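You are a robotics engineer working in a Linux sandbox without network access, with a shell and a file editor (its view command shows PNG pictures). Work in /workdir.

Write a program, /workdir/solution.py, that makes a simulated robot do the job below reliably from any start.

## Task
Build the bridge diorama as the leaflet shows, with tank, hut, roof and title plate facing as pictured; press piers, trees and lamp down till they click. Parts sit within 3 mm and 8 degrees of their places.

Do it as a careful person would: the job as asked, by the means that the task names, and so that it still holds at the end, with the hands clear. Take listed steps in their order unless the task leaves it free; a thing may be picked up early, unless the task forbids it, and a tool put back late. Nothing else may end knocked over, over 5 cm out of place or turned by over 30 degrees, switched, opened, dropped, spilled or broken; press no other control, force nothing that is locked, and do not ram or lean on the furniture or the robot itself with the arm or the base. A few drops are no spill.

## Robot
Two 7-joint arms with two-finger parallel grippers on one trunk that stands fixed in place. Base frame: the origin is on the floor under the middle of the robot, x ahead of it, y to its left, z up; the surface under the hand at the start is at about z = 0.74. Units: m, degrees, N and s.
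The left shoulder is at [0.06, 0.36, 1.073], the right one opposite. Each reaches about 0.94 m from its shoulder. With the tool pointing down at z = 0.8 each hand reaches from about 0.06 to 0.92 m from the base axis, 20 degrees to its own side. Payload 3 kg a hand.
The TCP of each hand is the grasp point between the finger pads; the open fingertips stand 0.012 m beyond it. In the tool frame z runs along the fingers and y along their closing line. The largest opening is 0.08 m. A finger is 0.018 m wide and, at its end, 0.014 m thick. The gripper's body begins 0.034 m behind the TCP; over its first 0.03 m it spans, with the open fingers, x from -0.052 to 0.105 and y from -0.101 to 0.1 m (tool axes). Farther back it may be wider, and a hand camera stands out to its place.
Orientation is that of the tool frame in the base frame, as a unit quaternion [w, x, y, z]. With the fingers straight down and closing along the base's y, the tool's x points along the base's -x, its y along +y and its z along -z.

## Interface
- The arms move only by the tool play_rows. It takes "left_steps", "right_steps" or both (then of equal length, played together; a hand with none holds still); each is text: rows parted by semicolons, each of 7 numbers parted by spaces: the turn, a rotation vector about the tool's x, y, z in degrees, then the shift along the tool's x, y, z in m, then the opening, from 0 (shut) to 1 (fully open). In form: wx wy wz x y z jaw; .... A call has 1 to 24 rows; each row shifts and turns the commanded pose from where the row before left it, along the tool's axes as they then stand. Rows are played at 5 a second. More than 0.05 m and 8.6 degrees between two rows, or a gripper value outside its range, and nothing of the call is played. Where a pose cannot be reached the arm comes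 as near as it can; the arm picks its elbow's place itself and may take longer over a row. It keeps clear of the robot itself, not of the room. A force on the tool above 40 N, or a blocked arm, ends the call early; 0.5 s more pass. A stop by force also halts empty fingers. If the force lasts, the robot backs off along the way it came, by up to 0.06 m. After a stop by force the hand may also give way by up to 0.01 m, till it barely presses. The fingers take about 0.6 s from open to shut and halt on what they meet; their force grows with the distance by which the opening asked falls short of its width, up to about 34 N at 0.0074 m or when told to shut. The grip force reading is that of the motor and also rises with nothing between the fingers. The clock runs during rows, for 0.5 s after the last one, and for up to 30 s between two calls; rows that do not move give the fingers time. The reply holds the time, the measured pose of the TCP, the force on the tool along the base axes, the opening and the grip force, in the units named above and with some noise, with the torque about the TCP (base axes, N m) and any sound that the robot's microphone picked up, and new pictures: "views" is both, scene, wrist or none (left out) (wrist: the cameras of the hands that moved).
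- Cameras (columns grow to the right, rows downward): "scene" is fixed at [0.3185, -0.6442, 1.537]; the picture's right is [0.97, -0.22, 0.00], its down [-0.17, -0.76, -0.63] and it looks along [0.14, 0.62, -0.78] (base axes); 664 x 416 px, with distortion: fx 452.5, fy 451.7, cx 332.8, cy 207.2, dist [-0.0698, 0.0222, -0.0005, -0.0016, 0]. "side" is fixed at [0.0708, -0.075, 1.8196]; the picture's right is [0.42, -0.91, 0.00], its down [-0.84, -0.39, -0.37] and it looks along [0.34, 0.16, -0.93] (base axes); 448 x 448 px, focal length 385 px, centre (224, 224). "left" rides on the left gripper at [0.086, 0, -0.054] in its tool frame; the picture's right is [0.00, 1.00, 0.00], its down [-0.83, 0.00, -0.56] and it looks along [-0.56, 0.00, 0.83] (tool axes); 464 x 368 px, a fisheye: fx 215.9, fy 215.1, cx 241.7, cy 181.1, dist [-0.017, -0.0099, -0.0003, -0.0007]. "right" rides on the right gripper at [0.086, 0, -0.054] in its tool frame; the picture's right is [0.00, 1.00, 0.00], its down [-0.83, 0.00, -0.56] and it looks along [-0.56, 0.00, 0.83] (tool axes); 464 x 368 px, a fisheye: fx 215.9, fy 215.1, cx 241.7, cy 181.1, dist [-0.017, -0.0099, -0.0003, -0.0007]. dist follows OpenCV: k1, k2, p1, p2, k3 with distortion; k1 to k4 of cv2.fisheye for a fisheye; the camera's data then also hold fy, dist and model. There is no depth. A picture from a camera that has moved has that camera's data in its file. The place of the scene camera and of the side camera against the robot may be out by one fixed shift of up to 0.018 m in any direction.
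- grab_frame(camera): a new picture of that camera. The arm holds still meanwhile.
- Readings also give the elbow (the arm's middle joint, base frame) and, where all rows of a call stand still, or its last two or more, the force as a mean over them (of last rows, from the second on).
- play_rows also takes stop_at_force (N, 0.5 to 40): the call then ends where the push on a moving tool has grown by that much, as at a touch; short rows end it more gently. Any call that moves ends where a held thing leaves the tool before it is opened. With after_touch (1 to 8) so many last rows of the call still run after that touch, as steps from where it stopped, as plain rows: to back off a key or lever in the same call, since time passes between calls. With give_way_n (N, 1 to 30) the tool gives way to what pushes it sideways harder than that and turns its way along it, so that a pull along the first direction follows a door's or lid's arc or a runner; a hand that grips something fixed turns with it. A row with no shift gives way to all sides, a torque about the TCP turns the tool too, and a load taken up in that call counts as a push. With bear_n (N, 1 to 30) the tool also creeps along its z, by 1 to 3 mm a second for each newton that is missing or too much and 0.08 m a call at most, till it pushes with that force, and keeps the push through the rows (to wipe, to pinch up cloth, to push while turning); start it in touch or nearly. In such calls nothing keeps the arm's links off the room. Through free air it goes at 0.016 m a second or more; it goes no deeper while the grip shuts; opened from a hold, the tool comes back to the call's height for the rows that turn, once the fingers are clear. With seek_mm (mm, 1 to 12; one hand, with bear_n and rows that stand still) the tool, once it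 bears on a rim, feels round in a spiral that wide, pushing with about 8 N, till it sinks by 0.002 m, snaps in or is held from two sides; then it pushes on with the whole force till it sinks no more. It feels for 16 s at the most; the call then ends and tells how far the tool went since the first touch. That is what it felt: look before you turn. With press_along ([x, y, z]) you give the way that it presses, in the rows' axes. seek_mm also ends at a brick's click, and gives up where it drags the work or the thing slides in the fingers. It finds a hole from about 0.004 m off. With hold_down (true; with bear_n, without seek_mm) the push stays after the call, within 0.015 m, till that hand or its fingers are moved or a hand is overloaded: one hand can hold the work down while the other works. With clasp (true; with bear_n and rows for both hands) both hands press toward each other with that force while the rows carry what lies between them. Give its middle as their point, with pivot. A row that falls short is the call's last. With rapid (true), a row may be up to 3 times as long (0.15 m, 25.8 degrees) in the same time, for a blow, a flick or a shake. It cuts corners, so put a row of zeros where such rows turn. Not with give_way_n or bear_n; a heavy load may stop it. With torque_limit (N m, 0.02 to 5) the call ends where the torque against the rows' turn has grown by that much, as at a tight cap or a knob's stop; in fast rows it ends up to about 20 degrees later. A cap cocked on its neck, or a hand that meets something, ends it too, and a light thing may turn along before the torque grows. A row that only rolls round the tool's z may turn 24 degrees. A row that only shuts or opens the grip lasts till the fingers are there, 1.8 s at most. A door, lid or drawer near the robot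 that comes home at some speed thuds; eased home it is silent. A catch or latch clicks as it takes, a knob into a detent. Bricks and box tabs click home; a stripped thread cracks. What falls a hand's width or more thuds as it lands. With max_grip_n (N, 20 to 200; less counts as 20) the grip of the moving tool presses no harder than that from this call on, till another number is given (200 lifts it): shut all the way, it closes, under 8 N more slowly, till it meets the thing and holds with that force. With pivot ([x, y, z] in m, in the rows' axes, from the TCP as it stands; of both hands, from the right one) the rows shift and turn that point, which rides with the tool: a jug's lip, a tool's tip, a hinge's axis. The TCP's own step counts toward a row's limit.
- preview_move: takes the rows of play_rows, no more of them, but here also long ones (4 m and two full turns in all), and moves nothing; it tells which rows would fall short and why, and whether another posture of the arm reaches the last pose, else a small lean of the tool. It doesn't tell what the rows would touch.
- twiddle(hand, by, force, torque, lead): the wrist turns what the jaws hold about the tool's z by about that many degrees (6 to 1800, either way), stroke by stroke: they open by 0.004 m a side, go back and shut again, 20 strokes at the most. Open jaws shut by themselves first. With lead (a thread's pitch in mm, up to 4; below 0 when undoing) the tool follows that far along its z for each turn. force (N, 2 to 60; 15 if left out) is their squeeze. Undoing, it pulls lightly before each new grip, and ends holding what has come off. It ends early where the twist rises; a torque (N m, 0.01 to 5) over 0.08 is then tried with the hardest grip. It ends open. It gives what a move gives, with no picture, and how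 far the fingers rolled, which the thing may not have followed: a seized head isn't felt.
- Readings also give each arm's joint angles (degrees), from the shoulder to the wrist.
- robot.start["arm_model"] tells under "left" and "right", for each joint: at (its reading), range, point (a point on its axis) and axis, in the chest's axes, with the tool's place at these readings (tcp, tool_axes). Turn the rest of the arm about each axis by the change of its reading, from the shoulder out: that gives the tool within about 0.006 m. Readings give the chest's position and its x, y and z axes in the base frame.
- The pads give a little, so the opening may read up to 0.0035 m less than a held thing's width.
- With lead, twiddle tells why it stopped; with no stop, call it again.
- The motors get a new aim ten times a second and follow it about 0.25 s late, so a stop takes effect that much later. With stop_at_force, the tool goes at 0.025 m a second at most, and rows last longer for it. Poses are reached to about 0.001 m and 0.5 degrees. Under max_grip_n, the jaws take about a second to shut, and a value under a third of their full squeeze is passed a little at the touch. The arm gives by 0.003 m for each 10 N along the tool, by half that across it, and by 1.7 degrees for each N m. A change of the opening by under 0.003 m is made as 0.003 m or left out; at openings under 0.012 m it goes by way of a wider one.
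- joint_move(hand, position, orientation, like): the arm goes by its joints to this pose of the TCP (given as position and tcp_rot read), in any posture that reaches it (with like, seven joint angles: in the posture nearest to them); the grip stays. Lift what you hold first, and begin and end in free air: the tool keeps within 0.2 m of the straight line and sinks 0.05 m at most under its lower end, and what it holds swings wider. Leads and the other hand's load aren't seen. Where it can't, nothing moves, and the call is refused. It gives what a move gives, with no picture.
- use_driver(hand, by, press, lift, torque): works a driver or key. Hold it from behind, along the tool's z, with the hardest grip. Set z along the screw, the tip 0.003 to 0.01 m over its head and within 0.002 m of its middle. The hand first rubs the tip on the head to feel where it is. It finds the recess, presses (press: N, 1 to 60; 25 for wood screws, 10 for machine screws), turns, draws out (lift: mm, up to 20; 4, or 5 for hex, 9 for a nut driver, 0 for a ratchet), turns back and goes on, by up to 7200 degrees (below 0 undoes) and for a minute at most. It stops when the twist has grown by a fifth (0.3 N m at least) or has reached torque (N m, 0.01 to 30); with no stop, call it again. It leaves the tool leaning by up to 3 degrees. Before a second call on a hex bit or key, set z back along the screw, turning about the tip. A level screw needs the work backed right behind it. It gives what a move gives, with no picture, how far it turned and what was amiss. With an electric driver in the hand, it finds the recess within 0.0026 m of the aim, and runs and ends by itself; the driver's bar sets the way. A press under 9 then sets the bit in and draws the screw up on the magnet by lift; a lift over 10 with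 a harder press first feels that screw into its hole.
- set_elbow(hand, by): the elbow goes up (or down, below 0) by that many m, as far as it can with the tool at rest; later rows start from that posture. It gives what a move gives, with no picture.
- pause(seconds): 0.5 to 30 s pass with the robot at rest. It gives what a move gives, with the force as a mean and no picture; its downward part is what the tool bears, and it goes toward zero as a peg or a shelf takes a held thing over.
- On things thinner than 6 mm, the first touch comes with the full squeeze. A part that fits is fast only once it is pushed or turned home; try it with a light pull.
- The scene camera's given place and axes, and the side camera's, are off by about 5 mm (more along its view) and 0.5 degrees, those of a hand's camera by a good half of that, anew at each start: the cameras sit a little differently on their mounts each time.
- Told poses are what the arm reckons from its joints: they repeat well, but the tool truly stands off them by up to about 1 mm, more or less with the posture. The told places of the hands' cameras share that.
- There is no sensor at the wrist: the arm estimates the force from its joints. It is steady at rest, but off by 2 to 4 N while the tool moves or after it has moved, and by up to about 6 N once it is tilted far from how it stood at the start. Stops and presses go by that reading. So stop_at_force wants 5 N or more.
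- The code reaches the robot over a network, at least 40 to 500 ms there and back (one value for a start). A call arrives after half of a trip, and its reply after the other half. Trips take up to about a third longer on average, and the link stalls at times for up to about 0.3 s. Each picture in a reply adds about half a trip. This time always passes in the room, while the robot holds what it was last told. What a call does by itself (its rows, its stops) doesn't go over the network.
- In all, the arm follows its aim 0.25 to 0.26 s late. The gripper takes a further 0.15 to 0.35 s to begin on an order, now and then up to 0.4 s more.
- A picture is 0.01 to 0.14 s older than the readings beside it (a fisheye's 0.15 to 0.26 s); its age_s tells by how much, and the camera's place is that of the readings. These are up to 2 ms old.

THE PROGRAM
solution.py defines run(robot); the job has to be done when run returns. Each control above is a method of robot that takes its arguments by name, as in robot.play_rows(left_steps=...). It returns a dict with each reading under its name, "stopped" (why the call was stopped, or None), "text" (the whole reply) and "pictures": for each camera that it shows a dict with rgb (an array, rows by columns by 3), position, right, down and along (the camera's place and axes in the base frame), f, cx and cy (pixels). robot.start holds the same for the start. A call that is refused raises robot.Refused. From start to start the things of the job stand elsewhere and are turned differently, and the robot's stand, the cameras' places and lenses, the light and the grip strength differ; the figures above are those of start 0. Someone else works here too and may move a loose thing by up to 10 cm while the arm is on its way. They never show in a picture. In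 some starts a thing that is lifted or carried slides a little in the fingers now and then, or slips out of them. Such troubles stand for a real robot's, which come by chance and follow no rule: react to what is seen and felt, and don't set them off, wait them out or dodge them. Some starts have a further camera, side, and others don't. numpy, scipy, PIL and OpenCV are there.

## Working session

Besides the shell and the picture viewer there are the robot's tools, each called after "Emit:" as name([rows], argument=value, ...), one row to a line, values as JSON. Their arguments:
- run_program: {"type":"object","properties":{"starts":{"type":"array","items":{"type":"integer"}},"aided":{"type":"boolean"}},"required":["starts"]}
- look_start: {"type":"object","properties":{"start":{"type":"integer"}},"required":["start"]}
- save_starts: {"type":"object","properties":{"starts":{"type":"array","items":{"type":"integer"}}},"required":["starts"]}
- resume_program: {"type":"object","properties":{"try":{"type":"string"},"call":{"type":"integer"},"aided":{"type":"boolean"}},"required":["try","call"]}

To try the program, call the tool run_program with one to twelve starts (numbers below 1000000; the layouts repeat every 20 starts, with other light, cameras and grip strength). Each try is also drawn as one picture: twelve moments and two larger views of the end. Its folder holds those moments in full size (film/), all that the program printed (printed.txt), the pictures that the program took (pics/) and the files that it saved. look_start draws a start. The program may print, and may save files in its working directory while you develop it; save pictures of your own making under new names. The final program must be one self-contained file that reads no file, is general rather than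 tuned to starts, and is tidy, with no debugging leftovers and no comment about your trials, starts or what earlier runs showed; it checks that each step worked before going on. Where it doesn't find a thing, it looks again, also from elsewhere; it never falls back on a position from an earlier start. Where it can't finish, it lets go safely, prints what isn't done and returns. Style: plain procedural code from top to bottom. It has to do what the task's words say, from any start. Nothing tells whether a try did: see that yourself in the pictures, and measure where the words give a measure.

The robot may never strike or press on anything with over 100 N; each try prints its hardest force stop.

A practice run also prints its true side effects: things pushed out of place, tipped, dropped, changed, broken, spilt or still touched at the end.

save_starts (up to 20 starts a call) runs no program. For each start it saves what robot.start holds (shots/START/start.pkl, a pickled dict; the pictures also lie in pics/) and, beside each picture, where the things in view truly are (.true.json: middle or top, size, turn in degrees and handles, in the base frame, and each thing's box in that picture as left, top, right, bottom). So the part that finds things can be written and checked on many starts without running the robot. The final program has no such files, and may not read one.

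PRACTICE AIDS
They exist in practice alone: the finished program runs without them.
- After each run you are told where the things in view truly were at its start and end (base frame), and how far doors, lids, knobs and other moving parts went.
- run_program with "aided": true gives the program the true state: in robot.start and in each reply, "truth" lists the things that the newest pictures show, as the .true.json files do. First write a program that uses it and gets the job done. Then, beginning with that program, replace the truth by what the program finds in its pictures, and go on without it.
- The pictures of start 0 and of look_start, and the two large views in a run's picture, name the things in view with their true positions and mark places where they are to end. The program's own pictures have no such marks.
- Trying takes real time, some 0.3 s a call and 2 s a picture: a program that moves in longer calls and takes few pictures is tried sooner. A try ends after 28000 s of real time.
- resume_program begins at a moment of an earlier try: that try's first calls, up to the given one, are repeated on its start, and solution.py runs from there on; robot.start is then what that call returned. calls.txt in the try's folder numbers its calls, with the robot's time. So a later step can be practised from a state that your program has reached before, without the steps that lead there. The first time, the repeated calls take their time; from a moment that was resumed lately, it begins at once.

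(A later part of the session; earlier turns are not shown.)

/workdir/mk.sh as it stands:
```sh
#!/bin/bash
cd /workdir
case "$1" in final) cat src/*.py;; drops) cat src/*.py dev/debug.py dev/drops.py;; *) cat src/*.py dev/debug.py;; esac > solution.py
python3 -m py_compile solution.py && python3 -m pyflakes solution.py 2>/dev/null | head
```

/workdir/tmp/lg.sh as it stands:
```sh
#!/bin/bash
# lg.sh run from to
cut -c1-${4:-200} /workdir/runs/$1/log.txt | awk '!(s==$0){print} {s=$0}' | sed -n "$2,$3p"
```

```bash
cd /workdir && cat src/50*
```

```text
# ---------------------------------------------------------------- planning

HOVER, STRAIGHT, PARTED = 70, 30, 130
LEAST_ROOM = 0.8 * MM
WAY = np.array([0, 8, 18, STRAIGHT, 40, 55, HOVER])
HAND = make_shape([("robot", corners) for corners in (
    prism("y", -102, 102, [(x * s, z) for s in BOTH for x, z in ((20, -34), (32, -50), (32, -105))]),
    box(-54, 0, -20, 20, -90, -42),
    prism("y", -14, 14, [(75, -60), (93, -47), (111, -73), (94, -85)]),
    prism("y", -14, 14, [(25, -85), (80, -66), (94, -85), (25, -105)]))], 8)
FINGER = make_shape([("robot", prism("x", -9, 9, [(0, 12), (14, 12), (16, -6), (0, -6)])),
                     ("robot", prism("x", -11, 11, [(5, -6), (16, -6), (25, -22), (25, -36), (5, -36)]))], 5)
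ACROSS = turn("z", 90)


def grips(tips, width, opening, way=UPRIGHT, leans=(0, -15, 15, -30, 30), final=True):
    """Grasps that reach down to the points (mm) with the fingertips, leaning about the closing line."""
    found = []
    for tip, lean, flip in product(tips, leans, (0, 180)):
        height = 12 * math.cos(math.radians(lean)) + 9 * abs(math.sin(math.radians(lean)))
        found.append(Record(pose=shift(*tip) @ way @ shift(z=height) @ turn("y", lean) @ turn("z", flip) @ DOWN,
                            width=width, opening=opening, final=final, cost=final * (lean / 27) ** 2))
    return found


def tilted_grips(tips, width, opening, leans):
    """Grasps in which a lying part can be stood up."""
    return grips(tips, width, opening, leans=[-lean for lean in leans], final=False)


GRASPS = {
    "pier": grips([(0, 0, 9)], 20, 32, ACROSS) + tilted_grips([(-6.9, -36.3, 19.3), (-6.9, 36.3, 19.3)], 15, 30, [60]),
    "deck": grips([(0, 0, 2)], 56, 68),
    "tank": grips([(-15, 0, 6)], 50, 62),
    "truss": grips([(-38, 0, 28.2), (38, 0, 28.2)], 5, 16),
    "plate": grips([(0, 0, 6)], 76, 80, ACROSS),
    "hut": grips([(0, 0, 14)], 36, 48) + grips([(0, 0, 14)], 36, 48, ACROSS),
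    "roof": grips([(0, 0, 4)], 42, 54, ACROSS),
    "tree": grips([(0, 0, 42)], 26, 44) + tilted_grips([(-4, 0, 36.4)], 26, 44, [50, 60]),
    "lamp": grips([(0, 0, 32)], 4, 32) + tilted_grips([(-9, 0, 29.2)], 4, 32, [47])
    + tilted_grips([(-9, 0, 27)], 4, 32, [60]),
}
# Points (mm) round which a part can be pinched to get it out of an awkward place or attitude.
PINCHES = {
    "pier": [(0, y, 10) for y in (-36, -15, 15, 36)], "deck": [(x, 0, 5) for x in (-55, 0, 55)],
    "tank": [(-45, 0, 12), (-18, 0, 14), (12, 0, 12)], "plate": [(x, 0, 5) for x in (-26, 0, 26)],
    "truss": [(x, 0, z) for x in (-42, 0, 42) for z in (4, 30)], "hut": [(0, 0, 9), (0, 0, 25)],
    "roof": [(0, 0, 9)], "tree": [(0, 0, 44)], "lamp": [(0, 0, 10), (0, 0, 36)],
}


def table_room(tool, grasp):
    tips = np.array(box(-9, 9, -grasp.opening / 2 - 14, grasp.opening / 2 + 14, 0, 12)) * MM
    return min(apply(tool, tips)[:, 2].min() + 3 * MM, apply(tool, HAND.vertices)[:, 2].min()) - TABLE


def hand_room(tool, grasp, points, offsets):
    """Room round the hand at a grasp, shifted by each of the offsets; the fingers need less than the body."""
    local = apply(inv(tool), points[np.linalg.norm(points - apply(tool, (0.02, 0, -0.05)), axis=1) < 0.2])
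    local = (local - (offsets @ tool[:3, :3])[:, None]).reshape(-1, 3)
    body = outside(HAND, local[local[:, 2] < -0.02]).min(initial=0.02)
    local = local[(local[:, 2] < 0.03) & (np.abs(local[:, 0]) < 0.03)]
    local[:, 1] = np.abs(local[:, 1])
    local[:, 1] -= np.clip(local[:, 1] - 0.007, grasp.width * MM / 2, grasp.opening * MM / 2)
    return min(body - 1.5 * MM, outside(FINGER, local).min(initial=0.02))


def pinch(kind, pose, tool, back):
    """The grasp of a part between fingers that stand at least so far (mm) back from a tool pose, or None."""
    skin = SHAPES[kind].skin
    local = apply(inv(tool) @ pose, skin) / MM
    between = local[(np.abs(local[:, 0]) < 11) & (local[:, 2] < 13), 1]
    grasp = Record(width=np.ptp(between), opening=min(80, np.ptp(between) + 12), final=False)
    tool = tool @ shift(y=(between.min() + between.max()) / 2)
    back = max(back, (4.2 - table_room(tool, grasp) / MM) / -tool[2, 2])
    grasp.pose, grasp.cost = inv(pose) @ tool @ shift(z=-back), back / 10
    on_pads = local[(np.abs(local[:, 0]) < 9) & (local[:, 2] + back < 9), 1]
    if (back < 13 and len(on_pads) and grasp.width < min(77, np.ptp(on_pads) + 4)
            and outside(HAND, apply(inv(grasp.pose), skin)).min() > 2 * MM):
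        return grasp
    return None


def pinches(kind, pose, crooked=False):
    """Grasps from many sides on a part in any pose; crooked ones also meet its faces at an angle."""
    closings = [unit(line * (1, 1, abs(line[2]) > 0.12)) for line in pose[:3, :3].T if abs(line[2]) < 0.7]
    if SYMMETRY.get(kind, 1) > 2:
        closings = [unit(np.cross(pose[:3, 2], (1e-6, 0, 1)))]
    skews, rolls = ((0, -20, 20, -40, 40), (0, -14, 14)) if crooked else ([0], [0])
    found = []
    for point, closing in product(np.array(PINCHES[kind]) * MM, closings):
        level = unit(np.cross(closing, (0, 0, 1)))
        centre = frame(apply(pose, point), np.array([level, closing, np.cross(level, closing)]).T)
        for skew, roll, lean, flip, back in product(skews, rolls, (0, -22, 22, -42, 42), (0, 180), (0, 8)):
            tool = centre @ turn("z", skew) @ turn("x", roll) @ turn("y", lean) @ turn("z", flip) @ DOWN
            grasp = pinch(kind, pose, tool, back)
            if grasp and not (found and np.allclose(grasp.pose, found[-1].pose)):
                grasp.cost += (skew / 25) ** 2 + (roll / 12) ** 2 + 20 * math.dist(point, SHAPES[kind].middle)
                found.append(grasp)
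    return found


def visits(part, poses, holds, swerve=0):
    """The ways to bring a hand with a grasp to a part in one of these poses, best first.

    The empty hand comes and goes along its fingers, the laden hand upright. With a swerve (mm) the outer
    part of both ways bends away from the shoulder."""
    points = obstacles(part)
    tree, found = cKDTree(points), []
    for hand in HANDS:
        tries = [(pose, grasp) for holder, grasp in holds if holder == hand for pose in poses
                 if table_room(pose @ grasp.pose, grasp) > 4 * MM]
        if not tries:
            continue
        tools = np.array([pose @ grasp.pose for pose, grasp in tries])
        outward = unit((tools[:, :3, 3] - arms[hand].points[0]) * (1, 1, 0))
        bend = outward[:, None] * (np.maximum(0, WAY - STRAIGHT) * swerve / (HOVER - STRAIGHT))[:, None]
        behind, above = (bend - tools[:, None, :3, 2] * WAY[:, None]) * MM, (bend + np.outer(WAY, (0, 0, 1))) * MM
        q, cost = postures(hand, tools)
        arm_room, hovers = arm_clearance(hand, q, tree), []
        for offsets in (behind, above):
            hover = tools.copy()
            hover[:, :3, 3] += offsets[:, -1]
            q_hover, cost_hover = inverse(hand, hover, q, 14, 0.03)
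            cost, arm_room = np.maximum(cost, cost_hover), np.minimum(arm_room, arm_clearance(hand, q_hover, tree))
            hovers.append(list(zip(q_hover, hover)))
        for i in np.flatnonzero(np.isfinite(cost) & (arm_room > 0.01)):
            pose, grasp = tries[i]
            room = hand_room(tools[i], grasp, points, np.r_[behind[i], above[i]])
            if swerve:
                carried = apply(pose, SHAPES[part.kind].skin[::3]) + above[i, WAY > STRAIGHT, None]
                room = min(room, tree.query(carried, distance_upper_bound=0.02)[0].min() - 3 * MM)
            if room > LEAST_ROOM:
                line_of_sight = np.linspace((tools[i] @ arms[hand].mount)[:3, 3], apply(pose, SHAPES[part.kind].middle), 20)
                hidden = tree.query(line_of_sight[:15])[0].min() < 4 * MM
                crowding = 3 * math.exp(-room / 0.0025) + 2 * max(0, 1 - arm_room[i] / 0.05)
                variety = world.doubt * world.dice.random()
                found.append(Record(hand=hand, grasp=grasp, pose=pose, behind=hovers[0][i], above=hovers[1][i],
                                    cost=cost[i] + crowding + 5 * hidden + swerve / 50 + variety))
    return sorted(found, key=lambda visit: visit.cost + visit.grasp.cost)


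def ways_to_pick(part, poses, grasps):
    """The visits that take up a part with one of these grasps; for a held part, the hold that it is in."""
    if part.hand:
        return [Record(hand=part.hand, grasp=part.grasp, cost=0)]
    holds = list(product(HANDS, grasps))
    return visits(part, poses, holds) or visits(part, poses, holds, swerve=60)


def cheapest(moves):
    """The best of some moves, each being its cost, its first visit and its second."""
    return min(moves, key=lambda move: move[0], default=(np.inf, None, None))


def pairs(firsts, seconds):
    """The moves that begin with one of the first visits and end with one of the second."""
    return [(first.cost + second.cost + first.grasp.cost, first, second) for first in firsts for second in seconds
            if first.hand == second.hand and first.grasp is second.grasp]


def best_holds(found, count=4):
    """Hands and grasps of each hand's best visits."""
    return [(hand, grasp) for hand in HANDS for grasp in
            list({id(visit.grasp): visit.grasp for visit in found if visit.hand == hand}.values())[:count]]


def free_spots(part, hands):
    """Free places on the table to put a part down, those first that suit these hands."""
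    radius = SHAPES[part.kind].radius
    spots = level_grid(world.front + radius + 0.025, world.back - 0.2, -0.5, world.left - 0.15, 0.015).reshape(-1, 3)
    room = cKDTree(obstacles(part)[:, :2]).query(spots[:, :2])[0] - radius
    cost = 0.3 * np.linalg.norm(spots - middle_of(part), axis=1) - 3 * np.minimum(room, 0.08)
    for hand in hands:
        cost += 6 * (np.linalg.norm((spots - arms[hand].points[0])[:, :2], axis=1) - 0.5) ** 2
    cost[room < 0.015] = np.inf
    while np.isfinite(cost.min()):
        spot = spots[cost.argmin()]
        cost[np.linalg.norm(spots - spot, axis=1) < 0.06] = np.inf
        yield spot


def room_round(part, pose):
    """How far a part in this pose would be from all else on the table."""
    return cKDTree(obstacles(part)).query(apply(pose, SHAPES[part.kind].skin))[0].min()


def can_rest(kind, attitude, grasp):
    """Whether a part can be put on the table in this attitude and grasp."""
    return table_room(resting(kind, attitude, 0, 0) @ grasp.pose, grasp) > 4 * MM


def all_yaws(part, attitude, spot):
    return [resting(part.kind, turn("z", yaw) @ attitude, *spot[:2]) for yaw in range(0, 360, 30)]


def relay(part, attitude, picks, next_holds, further_cost=lambda visit: 0):
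    """The best move to a free place, in this attitude, from which one of the next holds can be taken."""
    picks, moves = [visit for visit in picks if can_rest(part.kind, attitude, visit.grasp)], []
    spots = free_spots(part, [picks[0].hand, next_holds[0][0]]) if picks and next_holds else []
    for tried, spot in enumerate(spots):
        if tried >= (3 if cheapest(moves)[0] < np.inf else 25):
            break
        lays = all_yaws(part, attitude, spot)
        alike = [variants(part.kind, lay)[:1 if attitude is UPRIGHT else None] for lay in lays]
        onward = visits(part, sum(alike, []), next_holds)
        for cost, pick_up, put in pairs(picks, visits(part, lays, best_holds(picks))):
            same = variants(part.kind, put.pose)
            cost += min([visit.cost + further_cost(visit) for visit in onward
                         if np.abs(same - visit.pose).max((1, 2)).min() < 1e-4], default=np.inf)
            moves.append((cost, pick_up, put))
    return cheapest(moves)


def set_aside(part, picks):
    """The best move to a free place, in whatever attitude suits the grasp."""
    moves, attitudes = [], stable_attitudes(SHAPES[part.kind])
    for pick_up, spot in product(picks[:30], list(free_spots(part, HANDS))[:6]):
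        attitude = min(attitudes, key=lambda rest: (rest @ pick_up.grasp.pose)[2, 2]
                       - can_rest(part.kind, rest, pick_up.grasp))
        moves += pairs([pick_up], visits(part, all_yaws(part, attitude, spot), [(pick_up.hand, pick_up.grasp)]))[:1]
        if len(moves) == 4:
            break
    return cheapest(moves)


def hand_points(grasp):
    """Points on the hand and its fingers in a grasp, in the part's axes."""
    finger = np.concatenate([FINGER.skin + (0, span * MM / 2, 0) for span in (grasp.width, grasp.opening)])
    return apply(grasp.pose, np.r_[HAND.skin, finger, finger * (1, -1, 1)])


def meeting(part, picks):
    """The best move that passes a part to the other hand in mid-air, into a grasp in which it can be stood up."""
    takes = pinches(part.kind, on_table(0, 0))
    tree, moves = cKDTree(obstacles(part)), []
    spots = list(free_spots(part, HANDS))[:3]
    for pick_up in picks if spots else []:
        giver, given, taker = pick_up.hand, pick_up.grasp, other(pick_up.hand)
        points, apart_enough = hand_points(given), []
        for take in takes:
            parting = np.r_[np.outer(WAY, -take.pose[:3, 2]), np.outer(WAY, given.pose[:3, 2])] * MM
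            room = hand_room(take.pose, take, points, parting)
            apart_enough += [(take.cost - 100 * room, take)] * int(room > 5 * MM)
        for cost, take in sorted(apart_enough, key=lambda entry: entry[0])[:2]:
            poses = [shift(z=240) @ frame(spot) @ turn("z", yaw * SIDE[taker]) @ turn("y", -pitch)
                     @ turn("z", roll) @ DOWN @ inv(given.pose)
                     for spot, yaw, pitch, roll in product(spots, (50, 90), (20, 50, 80), range(0, 360, 30))]
            q, giving = postures(giver, poses @ given.pose)
            q_take, taking = postures(taker, poses @ take.pose)
            waits = poses @ take.pose @ shift(z=-PARTED)
            q_wait, waiting = inverse(taker, waits, q_take, 14, 0.03)
            q_left, leaving = inverse(giver, poses @ given.pose @ shift(z=-PARTED), q, 14, 0.03)
            room = np.minimum(arm_clearance(taker, q_wait, tree, True, q), arm_clearance(giver, q_left, tree, True, q_take))
            costs = np.maximum(giving, leaving) + np.maximum(taking, waiting) + np.where(room > 0.01, 0.03 / room, np.inf)
            i = costs.argmin()
            moves.append((costs[i] + cost + pick_up.cost + given.cost, pick_up,
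                          Record(hand=giver, above=(q[i], poses[i] @ given.pose), pose=poses[i],
                                 taker=Record(hand=taker, grasp=take, behind=(q_wait[i], waits[i])))))
        if sum(move[0] < np.inf for move in moves) > 4:
            break
    return cheapest(moves)


def move_options(part, goal):
    """The best move of each sort toward a goal, the simplest sort first: its ending, a surcharge and the move."""
    kind, grasps = part.kind, GRASPS[part.kind]
    finals = visits(part, variants(kind, goal), [hold for hold in product(HANDS, grasps) if hold[1].final])
    if not finals:
        return
    least = finals[0].cost + finals[0].grasp.cost

    def stand(picks):
        return relay(part, UPRIGHT, picks, best_holds(finals),
                     lambda visit: cheapest(pairs([visit], finals))[0] - visit.cost - least)

    picks = ways_to_pick(part, variants(kind, part.pose), grasps)
    cost, pick_up, put = cheapest(pairs(picks, finals))
    yield "insert", 0, (cost - least, pick_up, put)
    yield "lay", 2, stand(picks)
    picks = ways_to_pick(part, [part.pose], pinches(kind, part.pose))
    yield "lay", 3, stand(picks)
    for rest in USUAL_RESTS.get(kind, [])[1:] if picks else []:
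        lying = min(variants(kind, rest), key=lambda attitude: (attitude @ picks[0].grasp.pose)[2, 2])
        standing_holds = [hold for hold in product(HANDS, grasps) if can_rest(kind, UPRIGHT, hold[1])]
        yield "lay", 4, relay(part, lying, picks, standing_holds)
    if not part.hand:
        yield "pass", 7, meeting(part, picks)
    yield "aside", 16, set_aside(part, picks)
    yield "aside", 20, set_aside(part, ways_to_pick(part, [part.pose], pinches(kind, part.pose, crooked=True)))


def plan_move(part, goal):
    """What a part's next move is to end with, and its two visits."""
    least, plan = np.inf, (None, None, None)
    for ending, surcharge, (cost, pick_up, put) in move_options(part, goal):
        if cost + surcharge < least:
            least, plan = cost + surcharge, (ending, pick_up, put)
        if least < surcharge + 4:
            break
    return plan
```

```bash
cd /workdir && cat src/60* src/70*; cat dev/debug.py dev/lg.sh
```

```text
# ---------------------------------------------------------------- handling

NEAR = 14
MOST_PUSH = 35
# A part that stops higher than this (mm) over its seat stands on a rim.
ENTERED = {"pier": 3.2, "tree": 4, "lamp": 4, "tank": 1.9}
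# Where to try a part next (mm), along the camera's line of sight and across it.
TAPS = sorted(product(np.arange(-2, 3) * 0.9, repeat=2), key=lambda tap: math.hypot(tap[0], 1.2 * tap[1]))[:15]


def gap(hand):
    return world.reading[hand + "_finger_gap"] / MM


def push(hand):
    return world.reading[hand + "_contact_force"][2]


def check_grip(part):
    if gap(part.hand) < 1:
        raise Trouble(f"the {part.kind} is not in the fingers")


def distrust_grasp(part):
    """Makes a held part go by way of the table, where it is looked at and taken afresh."""
    part.grasp, part.askew = Record(**vars(part.grasp)), True


def has_turned(part):
    return abs(gap(part.hand) - part.span) > 2.5


def let_go(part):
    hand = part.hand
    part.pose = tool_pose(hand) @ inv(part.held)
    part.hand = arms[hand].load = None
    set_jaws(hand, part.grasp.opening)


def close_on(part, hand, grasp, tool):
    """Takes the open fingers the last way to a part and shuts them on it."""
    glide(hand, tool @ shift(z=-STRAIGHT), rest=0)
    if glide(hand, tool, stop_at_force=12) and apart(tool_pose(hand), tool)[0] > 2:
        part.lost = not part.hand
        raise Trouble(f"the fingers met something beside the {part.kind}")
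    set_jaws(hand, 0)
    if not max(1, (grasp.width - 5) * grasp.final) < gap(hand) < grasp.width + 4:
        set_jaws(hand, grasp.opening)
        part.lost = not part.hand
        raise Trouble(f"the fingers did not close on the {part.kind}")


def take_up(part, hand, grasp):
    part.hand, part.grasp, part.held, part.span = hand, grasp, grasp.pose, gap(hand)
    part.examined = part.askew = False
    arms[hand].load = part


def pick(part, visit):
    """Finds a part afresh from above it and lifts it; False if it lies too differently for this visit."""
    hand, grasp = visit.hand, visit.grasp
    travel(hand, *visit.behind)
    set_jaws(hand, grasp.opening)
    views = [snapshot(hand)]
    check_neighbours(part, views[0])
    if not spot_again(part, views):
        part.lost = True
        raise Trouble(f"the {part.kind} is not where it was")
    make_sure(part, views)
    pose = nearest_variant(part.kind, part.pose, visit.pose)
    tool = pose @ grasp.pose
    way_in = -np.outer(WAY[WAY <= STRAIGHT], tool[:3, 2]) * MM
    if len(views) > 1 or max(apart(pose, visit.pose)) > 8 or hand_room(tool, grasp, obstacles(part), way_in) < 0:
        return False
    close_on(part, hand, grasp, tool)
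    take_up(part, hand, grasp)
    if glide(hand, shift(z=STRAIGHT) @ tool, pose @ inv(visit.pose) @ visit.above[1]):
        raise Trouble(f"the {part.kind} is caught")
    check_grip(part)
    return True


def look_at_load(part):
    """A picture by which the held part's place in the fingers is measured; it may have slid far down."""
    part.held = part.grasp.pose
    view = snapshot(part.hand)
    check_grip(part)
    level = unit(np.cross(view.tool[:3, 1], (0, 0, 1)))
    axes = np.array([level, np.cross((0, 0, 1), level), (0, 0, 1)]).T
    quality, pose = rank(part, [part.pose], [view], IN_FINGERS, axes)[0]
    slid_quality, slid = rank(part, [shift(z=-depth) @ part.pose for depth in (5, 9, 13)], [view], IN_FINGERS, axes)[0]
    part.pose = slid if slid_quality > quality + 0.07 else pose
    part.held = inv(part.pose) @ view.tool
    return view


def withdraw(part):
    """Lets a part go and takes the hand away along its fingers."""
    hand = part.hand
    let_go(part)
    glide(hand, arms[hand].aim @ shift(z=-STRAIGHT), arms[hand].aim @ shift(z=-HOVER))


def lay(part, visit, any_way=False):
    """Puts the held part down on the table; if any way will do, it has to be looked at afterwards."""
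    hand = visit.hand
    travel(hand, *visit.above)
    check_neighbours(part, look_at_load(part))
    any_way = any_way or part.askew or has_turned(part)
    if not visits(part, [visit.pose], [(hand, visit.grasp)]) or room_round(part, visit.pose) < 3 * MM:
        raise Trouble(f"the place for the {part.kind} is no longer free")
    tool = visit.pose @ part.held
    glide(hand, shift(z=STRAIGHT) @ tool, rest=0)
    touched = glide(hand, shift(z=4) @ tool, rest=0, stop_at_force=10)
    if touched and not any_way and apart(tool_pose(hand), tool)[0] > 12:
        world.clutter = np.r_[world.clutter, apply(visit.pose, SHAPES[part.kind].skin)]
        raise Trouble(f"something is in the {part.kind}'s way")
    if not (touched and any_way):
        glide(hand, shift(z=-1.5) @ tool, step=0.002, stop_at_force=8)
    withdraw(part)
    part.pose, part.lost, part.sure = visit.pose, any_way, not part.tumbled


def hand_over(part, visit):
    """Passes the held part to the other hand."""
    giver, taker, opening = visit.hand, visit.taker, part.grasp.opening
    travel(giver, *visit.above)
    look_at_load(part)
    arms[taker.hand].parked = False
    set_jaws(taker.hand, taker.grasp.opening)
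    follow_route(taker.hand, *taker.behind)
    check_grip(part)
    close_on(part, taker.hand, taker.grasp, part.pose @ taker.grasp.pose)
    arms[giver].load = None
    take_up(part, taker.hand, taker.grasp)
    set_jaws(giver, opening)
    glide(giver, arms[giver].aim @ shift(z=-STRAIGHT), arms[giver].aim @ shift(z=-PARTED))
    check_grip(part)


def line_up(part, seat, tap=(0, 0)):
    """Holds a part just over its seat, as one picture shows the two."""
    view = look_at_load(part)
    follow_base([view])
    across = unit(view.tool[:3, 1] * (1, 1, 0))
    aside = frame((tap[0] * np.cross(across, (0, 0, 1)) + tap[1] * across + (0, 0, NEAR)) * MM)
    tool = aside @ world.base.pose @ seat @ part.held
    if has_turned(part) or glide(part.hand, tool @ inv(view.tool) @ arms[part.hand].aim, stop_at_force=10):
        distrust_grasp(part)
        raise Trouble(f"the {part.kind} is askew in the fingers, or something is in its way")


def height_over(part, seat):
    return (inv(world.base.pose @ seat) @ tool_pose(part.hand) @ inv(part.held))[2, 3] / MM


def press(hand, unloaded):
    """Presses down harder and harder until there is a click; tells whether there was."""
    for _ in range(9):
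        if "snap" in world.heard or push(hand) - unloaded > MOST_PUSH - 2:
            break
        glide(hand, shift(z=-min(2.5, (MOST_PUSH - push(hand) + unloaded) / 2.6)) @ arms[hand].aim, rest=2)
    return "snap" in world.heard


def press_on_top(part, hand):
    """Presses a seated part down with the shut fingertips; tells whether it clicks."""
    top = apply(part.pose, (0, 0, 20 * MM if part.kind == "pier" else SHAPES[part.kind].vertices[:, 2].max()))
    tool = frame(top, arms[hand].aim[:3, :3]) @ shift(z=-12)
    set_jaws(hand, 0)
    glide(hand, shift(z=NEAR) @ tool)
    unloaded = push(hand)
    glide(hand, shift(z=-3) @ tool, step=0.002, stop_at_force=8)
    clicked = press(hand, unloaded)
    glide(hand, shift(z=HOVER - 20) @ tool)
    return clicked


def insert(part, seat, visit):
    """Lowers the held part into its seat by light taps, presses it home if it is to click, and checks it."""
    hand = visit.hand
    travel(hand, *visit.above)
    seat = nearest_variant(part.kind, seat, inv(world.base.pose) @ visit.pose)
    line_up(part, seat)
    for tap in TAPS:
        line_up(part, seat, tap)
        world.heard, unloaded, over = "", push(hand), arms[hand].aim
        glide(hand, shift(z=-NEAR - 5) @ over, step=0.002, stop_at_force=8)
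        if height_over(part, seat) < ENTERED.get(part.kind, 2.2) or "snap" in world.heard:
            break
        glide(hand, over)
    else:
        distrust_grasp(part)
        raise Trouble(f"the {part.kind} does not go into its place")
    part.clicked = part.kind in CLICKING and press(hand, unloaded)
    if push(hand) - unloaded > 6:
        glide(hand, shift(z=(push(hand) - unloaded - 4) / 2.6) @ arms[hand].aim)
    withdraw(part)
    part.seat, part.pose = seat, world.base.pose @ seat
    if part.kind in CLICKING and not part.clicked:
        part.clicked = press_on_top(part, hand)
    if not part.clicked and not is_seated(part, hand, doubtful=tap not in TAPS[:3]):
        raise Trouble(f"the {part.kind} does not sit right")


def recover():
    """Brings the working hand up into free air, and notes a part that it has lost."""
    for hand in sorted(HANDS, key=lambda hand: bool(arms[hand].load)):
        arm, part = arms[hand], arms[hand].load
        if part:
            arm.load = None
            play(hand, [np.zeros(6)] * 3)
            arm.load = part
            if gap(hand) < 1:
                let_go(part)
                part.lost = True
        if not arm.parked and not arm.load and not arms[other(hand)].parked:
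            glide(hand, arm.aim @ shift(z=-HOVER))
        if not arm.parked and arm.aim[2, 3] < TABLE + 0.11:
            back = shift(z=STRAIGHT) @ arm.aim if arm.load else arm.aim @ shift(z=-STRAIGHT)
            glide(hand, back, shift(z=HOVER - STRAIGHT) @ back)

# ---------------------------------------------------------------- the job

MOST_MOVES, MOST_SETBACKS = 30, 10


def next_part(kind, seat):
    """The part to work on for a seat: one that is under way, else the nearest; looks for it if need be."""
    loose = [thing for thing in world.things if thing.kind == kind and thing.seat is None]
    loose = loose or [thing for thing in [find(kind, sweep())] if thing]
    if not loose:
        raise Trouble(f"a {kind} is not to be seen")
    goal = (world.base.pose @ seat)[:3, 3]
    return min(loose, key=lambda part: (not part.hand, not part.handled, math.dist(middle_of(part), goal)))


def advance(part, seat):
    """Makes a part's next move toward its seat."""
    part.handled = True
    if part.lost:
        hunt(part)
    ending, pick_up, put = plan_move(part, world.base.pose @ seat)
    if not ending:
        part.lost = not part.hand
        raise Trouble(f"no hand can bring the {part.kind} to its place")
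    if not part.hand and not pick(part, pick_up):
        part.misses += 1
        part.lost = part.misses % 3 == 0
    elif ending == "insert":
        insert(part, seat, put)
    elif ending == "pass":
        hand_over(part, put)
    else:
        lay(part, put, any_way=ending == "aside")


def fill_seat(kind, seat):
    """Moves a part, in as many moves as it takes, until it sits at a seat; returns it if it does."""
    setbacks = 0
    for _ in range(MOST_MOVES):
        world.doubt = max(0, setbacks - 1)
        try:
            part = next_part(kind, seat)
            advance(part, seat)
            if part.seat is not None:
                return part
        except Trouble as trouble:
            print(f"Setback: {trouble}.")
            recover()
            setbacks += 1
            if setbacks == MOST_SETBACKS:
                break
    return None


def build(fitted):
    """Goes through the leaflet's steps, looks the work over and does again what is amiss."""
    for _ in range(3):
        for number, (kind, *place) in enumerate(STEPS):
            fitted[number] = fitted[number] or fill_seat(kind, shift(*place))
            if not fitted[number]:
                return
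        views = look_over()
        for number, part in reversed(list(enumerate(fitted))):
            proven = part.clicked or (part.kind in BEARING and fitted[number + 1])
            if not proven and not sits_right(part, views):
                fitted[number] = None
        if all(fitted):
            return


def clear_hands():
    """Puts down what a hand still holds and folds both arms away."""
    for hand in HANDS:
        part = arms[hand].load
        put = part and set_aside(part, ways_to_pick(part, [], []))[2]
        if put:
            lay(part, put, any_way=True)
    for hand in HANDS:
        park(hand)


def run(robot):
    set_up(robot)
    fitted = [None] * len(STEPS)
    try:
        survey()
        build(fitted)
    except Trouble as trouble:
        print(f"Stopped: {trouble}.")
    for _ in range(3):
        try:
            clear_hands()
            break
        except Trouble as trouble:
            print(f"Setback: {trouble}.")
            recover()
    undone = [kind for part, (kind, *_) in zip(fitted, STEPS) if not part]
    undone += [f"the click of a {part.kind}" for part in fitted if part and part.kind in CLICKING and not part.clicked]
    print("Not done: " + ", ".join(undone) if undone else "The diorama is built.")

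# ================================================================ DEBUG (development only)
import pickle as _pk, time as _tm, traceback as _tb, copy as _cp
np.set_printoptions(precision=1, suppress=True, linewidth=200)
_D = Record(n=0, truth=[], now=[], log=[], depth=0, calls=0)
def _kind(x):
    n = x['name'].split()[-1]; n = {'model': 'tank'}.get(n, n)
    if x['name'] == 'diorama leaflet': return 'leaflet'
    return n if n in SHAPES and n != 'leaflet' else None
def _err(t):
    c = [x for x in _D.truth if _kind(x) == t.kind]
    if not c: return '(no truth)'
    m = middle_of(t); x = min(c, key=lambda x: np.linalg.norm(np.array(x['centre']) - m))
    tilt = math.degrees(math.acos(np.clip(t.pose[2, 2], -1, 1)))
    yaw = math.degrees(math.atan2(t.pose[1, 0], t.pose[0, 0])); n = 360 / SYMMETRY.get(t.kind, 1)
    dy = f"yaw {(yaw - x['yaw'] + n / 2) % n - n / 2:.1f}" if tilt < 45 and n > 40 else ''
    return f"est-true {(m - x['centre']) / MM} {dy} tilt {tilt:.1f}/{x['tilt']}"
def _seat(t):
    c = [x for x in _D.truth if _kind(x) == t.kind]; b = [x for x in _D.truth if _kind(x) == 'base']
    if not c or not b: return ''
    x = min(c, key=lambda x: np.linalg.norm(np.array(x['centre']) - middle_of(t))); b = b[0]
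    p = apply(inv(on_table(*b['centre'][:2], b['yaw'])), x['centre']) / MM
    return f"TRUE on base {p[:2]} foot {(x['foot_top_z'][0] - TABLE) / MM:.1f} mid {p[2]:.1f} yaw {(x['yaw'] - b['yaw'] + 180) % 360 - 180:.1f} tilt {x['tilt']}"
_F = open('log.txt', 'w')
_print = print
def print(*a):
    _print(*a, file=_F, flush=True); _print(*a) if not str(a[0]).startswith('[') else None
def _say(*a): print(f"[{_D.calls} {world.reading['time']:.0f}s p{_D.n}]", *a)
class _Spy:
    def __init__(s, r): s.r = r; s.start = r.start; s.Refused = r.Refused
    def __getattr__(s, name):
        def call(**k):
            _D.calls += 1
            try: r = getattr(s.r, name)(**k)
            except s.Refused as e: _say('  REFUSED', name, e); raise
            t = r.get('truth', []); _D.now = t['things'] if isinstance(t, dict) else t
            if name == 'grab_frame':
                t = r.get('truth', []); _D.truth = t['things'] if isinstance(t, dict) else t; _D.n += 1
                p = dict(r['pictures'][k['camera']]); p['rgb'] = cv2.imencode('.png', p['rgb'])[1]
                _D.log.append(dict(hand=k['camera'], pic=p, truth=_D.truth, call=_D.calls, stack=[f.name for f in _tb.extract_stack()][-7:-2],
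                                   reading={a: b for a, b in world.reading.items() if a not in ('pictures', 'text', 'truth', 'arm_model')},
                                   things=[_cp.deepcopy(vars(t)) for t in world.things]))
            if (r.get('stopped') and 'as much as was asked' not in r['stopped']) or r.get('heard', 'snap') != 'snap': _say('  ', name, 'stopped:', r.get('stopped'), 'heard:', r.get('heard'))
            if getattr(world, 'leaflet', None) and name != 'grab_frame':
                for h in HANDS:
                    if not arms[h].parked:
                        c, rad = arm_balls(h, np.radians(r[h + '_joint angles'])[None]); d = outside(SHAPES['leaflet'], apply(inv(world.leaflet.pose), c[0, :12])).min(1) - rad[:12]
                        if d.min() < 0.004: _say('  CLOSE to leaflet', name, h, d.argmin(), round(d.min() / MM, 1))
            if 'seek_mm' in k: _say('  SEEK', r['text'].split('chest axes')[-1][-260:].replace('\n', ' '))
            return r
        return call
def _wrap(name, after):
    f = globals()[name]
    def g(*a, **k):
        t = _tm.process_time(); r = f(*a, **k); after(r, _tm.process_time() - t, *a, **k); return r
    globals()[name] = g
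def _vis(v): return f"{v.hand[0]} {v.cost:.1f}" + (f" w{v.grasp.width} tilt{math.degrees(math.acos(min(1, -(v.pose @ v.grasp.pose)[2, 2]))):.0f} at {v.pose[:2, 3] / MM}" if hasattr(v, 'pose') else ' held')
def _sv(r, t):
    _say(f'survey cpu {t:.0f}', [x.kind for x in world.things], {h: ((inv(arms[h].told_mount) @ arms[h].mount)[:3, 3] / MM) for h in HANDS})
_wrap('survey', _sv)
_wrap('plan_move', lambda r, t, p, g: _say(f'PLAN {p.kind} cpu {t:.1f}:', r[0], *([_vis(r[1]), f'gcost {r[1].grasp.cost:.1f}', '>', _vis(r[2]) if r[0] != 'pass' else ''] if r[0] else [])))
_wrap('spot_again', lambda r, t, p, v: _say(f'  spot {p.kind} {r} cpu {t:.1f}', _err(p)))
_wrap('settle_facing', lambda r, t, p, v: _say(f'  facing {r}', _err(p)) if p.kind in LOOKALIKES else None)
_wrap('pick', lambda r, t, p, v: _say(f'  pick {r} gap {gap(v.hand):.1f}'))
_wrap('look_at_load', lambda v, t, p: _say(f'  load gap {v.gap:.1f} slid {(p.pose[:3, 3] - (v.tool @ inv(p.grasp.pose))[:3, 3]) / MM}', _err(p)))
_wrap('follow_base', lambda r, t, v: _say('    base', _err(world.base)))
def _tap(r, t, p, s):
    c = [x for x in _D.now if _kind(x) == p.kind]; b = [x for x in _D.now if _kind(x) == 'base']; o = ''
    if c and b:
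        x = min(c, key=lambda x: np.linalg.norm(np.array(x['centre']) - apply(world.base.pose @ s, SHAPES[p.kind].middle))); b = b[0]
        B = on_table(*b['centre'][:2], b['yaw']); e = (apply(inv(B), x['centre']) - apply(s, SHAPES[p.kind].middle)) / MM
        ty = unit(tool_pose(p.hand)[:3, 1] * (1, 1, 0)); w = B[:3, :3] @ e
        o = f"TRUE off base-axes {e} tap-axes [{w @ np.cross(ty, (0, 0, 1)):.1f} {w @ ty:.1f}] yaw {(x['yaw'] - b['yaw'] + 45) % 90 - 45:.1f} tilt {x['tilt']}"
    _say(f'    TAP {p.kind} height {r:.1f} F', np.array(world.reading[p.hand + '_contact_force']), o)
_wrap('height_over', _tap)
_wrap('press', lambda r, t, h, u: _say(f'    press {r} F {push(h) - u:.1f} (unloaded {u})'))
_wrap('sits_right', lambda r, t, p, v: _say(f'  SITS {p.kind} {r}', _err(p), _seat(p)))
_wrap('is_seated', lambda r, t, p, h, doubtful: _say(f'  SEATED {p.kind} {r}', _seat(p)))
_wrap('examine', lambda r, t, p, at: _say(f'  examined {p.kind} {r} cpu {t:.0f} at {at[:2] / MM}', _err(p)))
_wrap('hand_over', lambda r, t, p, v: _say(f'  handed over, gap {gap(p.hand):.1f}'))
_wrap('set_jaws', lambda r, t, h, mm: _say(f'    shut {h} gap {gap(h):.1f}') if mm == 0 else None)
_run = run
def run(robot):
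    try: _run(_Spy(robot))
    except Exception: print(_tb.format_exc())
    _say('END cpu', round(_tm.process_time()))
    _pk.dump(dict(log=_D.log, start={k: v for k, v in robot.start.items() if k != 'pictures'}, pics=robot.start['pictures'],
                  arms={h: dict(mount=arms[h].mount, white=getattr(arms[h], 'white', None)) for h in HANDS},
                  world={k: getattr(world, k, None) for k in ('front', 'back', 'left', 'right', 'clutter')}, final=[vars(t) for t in world.things]), open('dbg.pkl', 'wb'))
#!/bin/bash
# lg.sh run start from-regex lines
grep -v "    base\|  facing" /workdir/runs/$1_start$2/log.txt | awk -v p="$3" '$0~p{f=1} f' | sed 's/\(w[0-9]*\.[0-9]\)[0-9]*/\1/g' | cut -c1-200 | head -${4:-30}
```

```bash
cd /workdir && ./mk.sh
```

```text
(no output)
```

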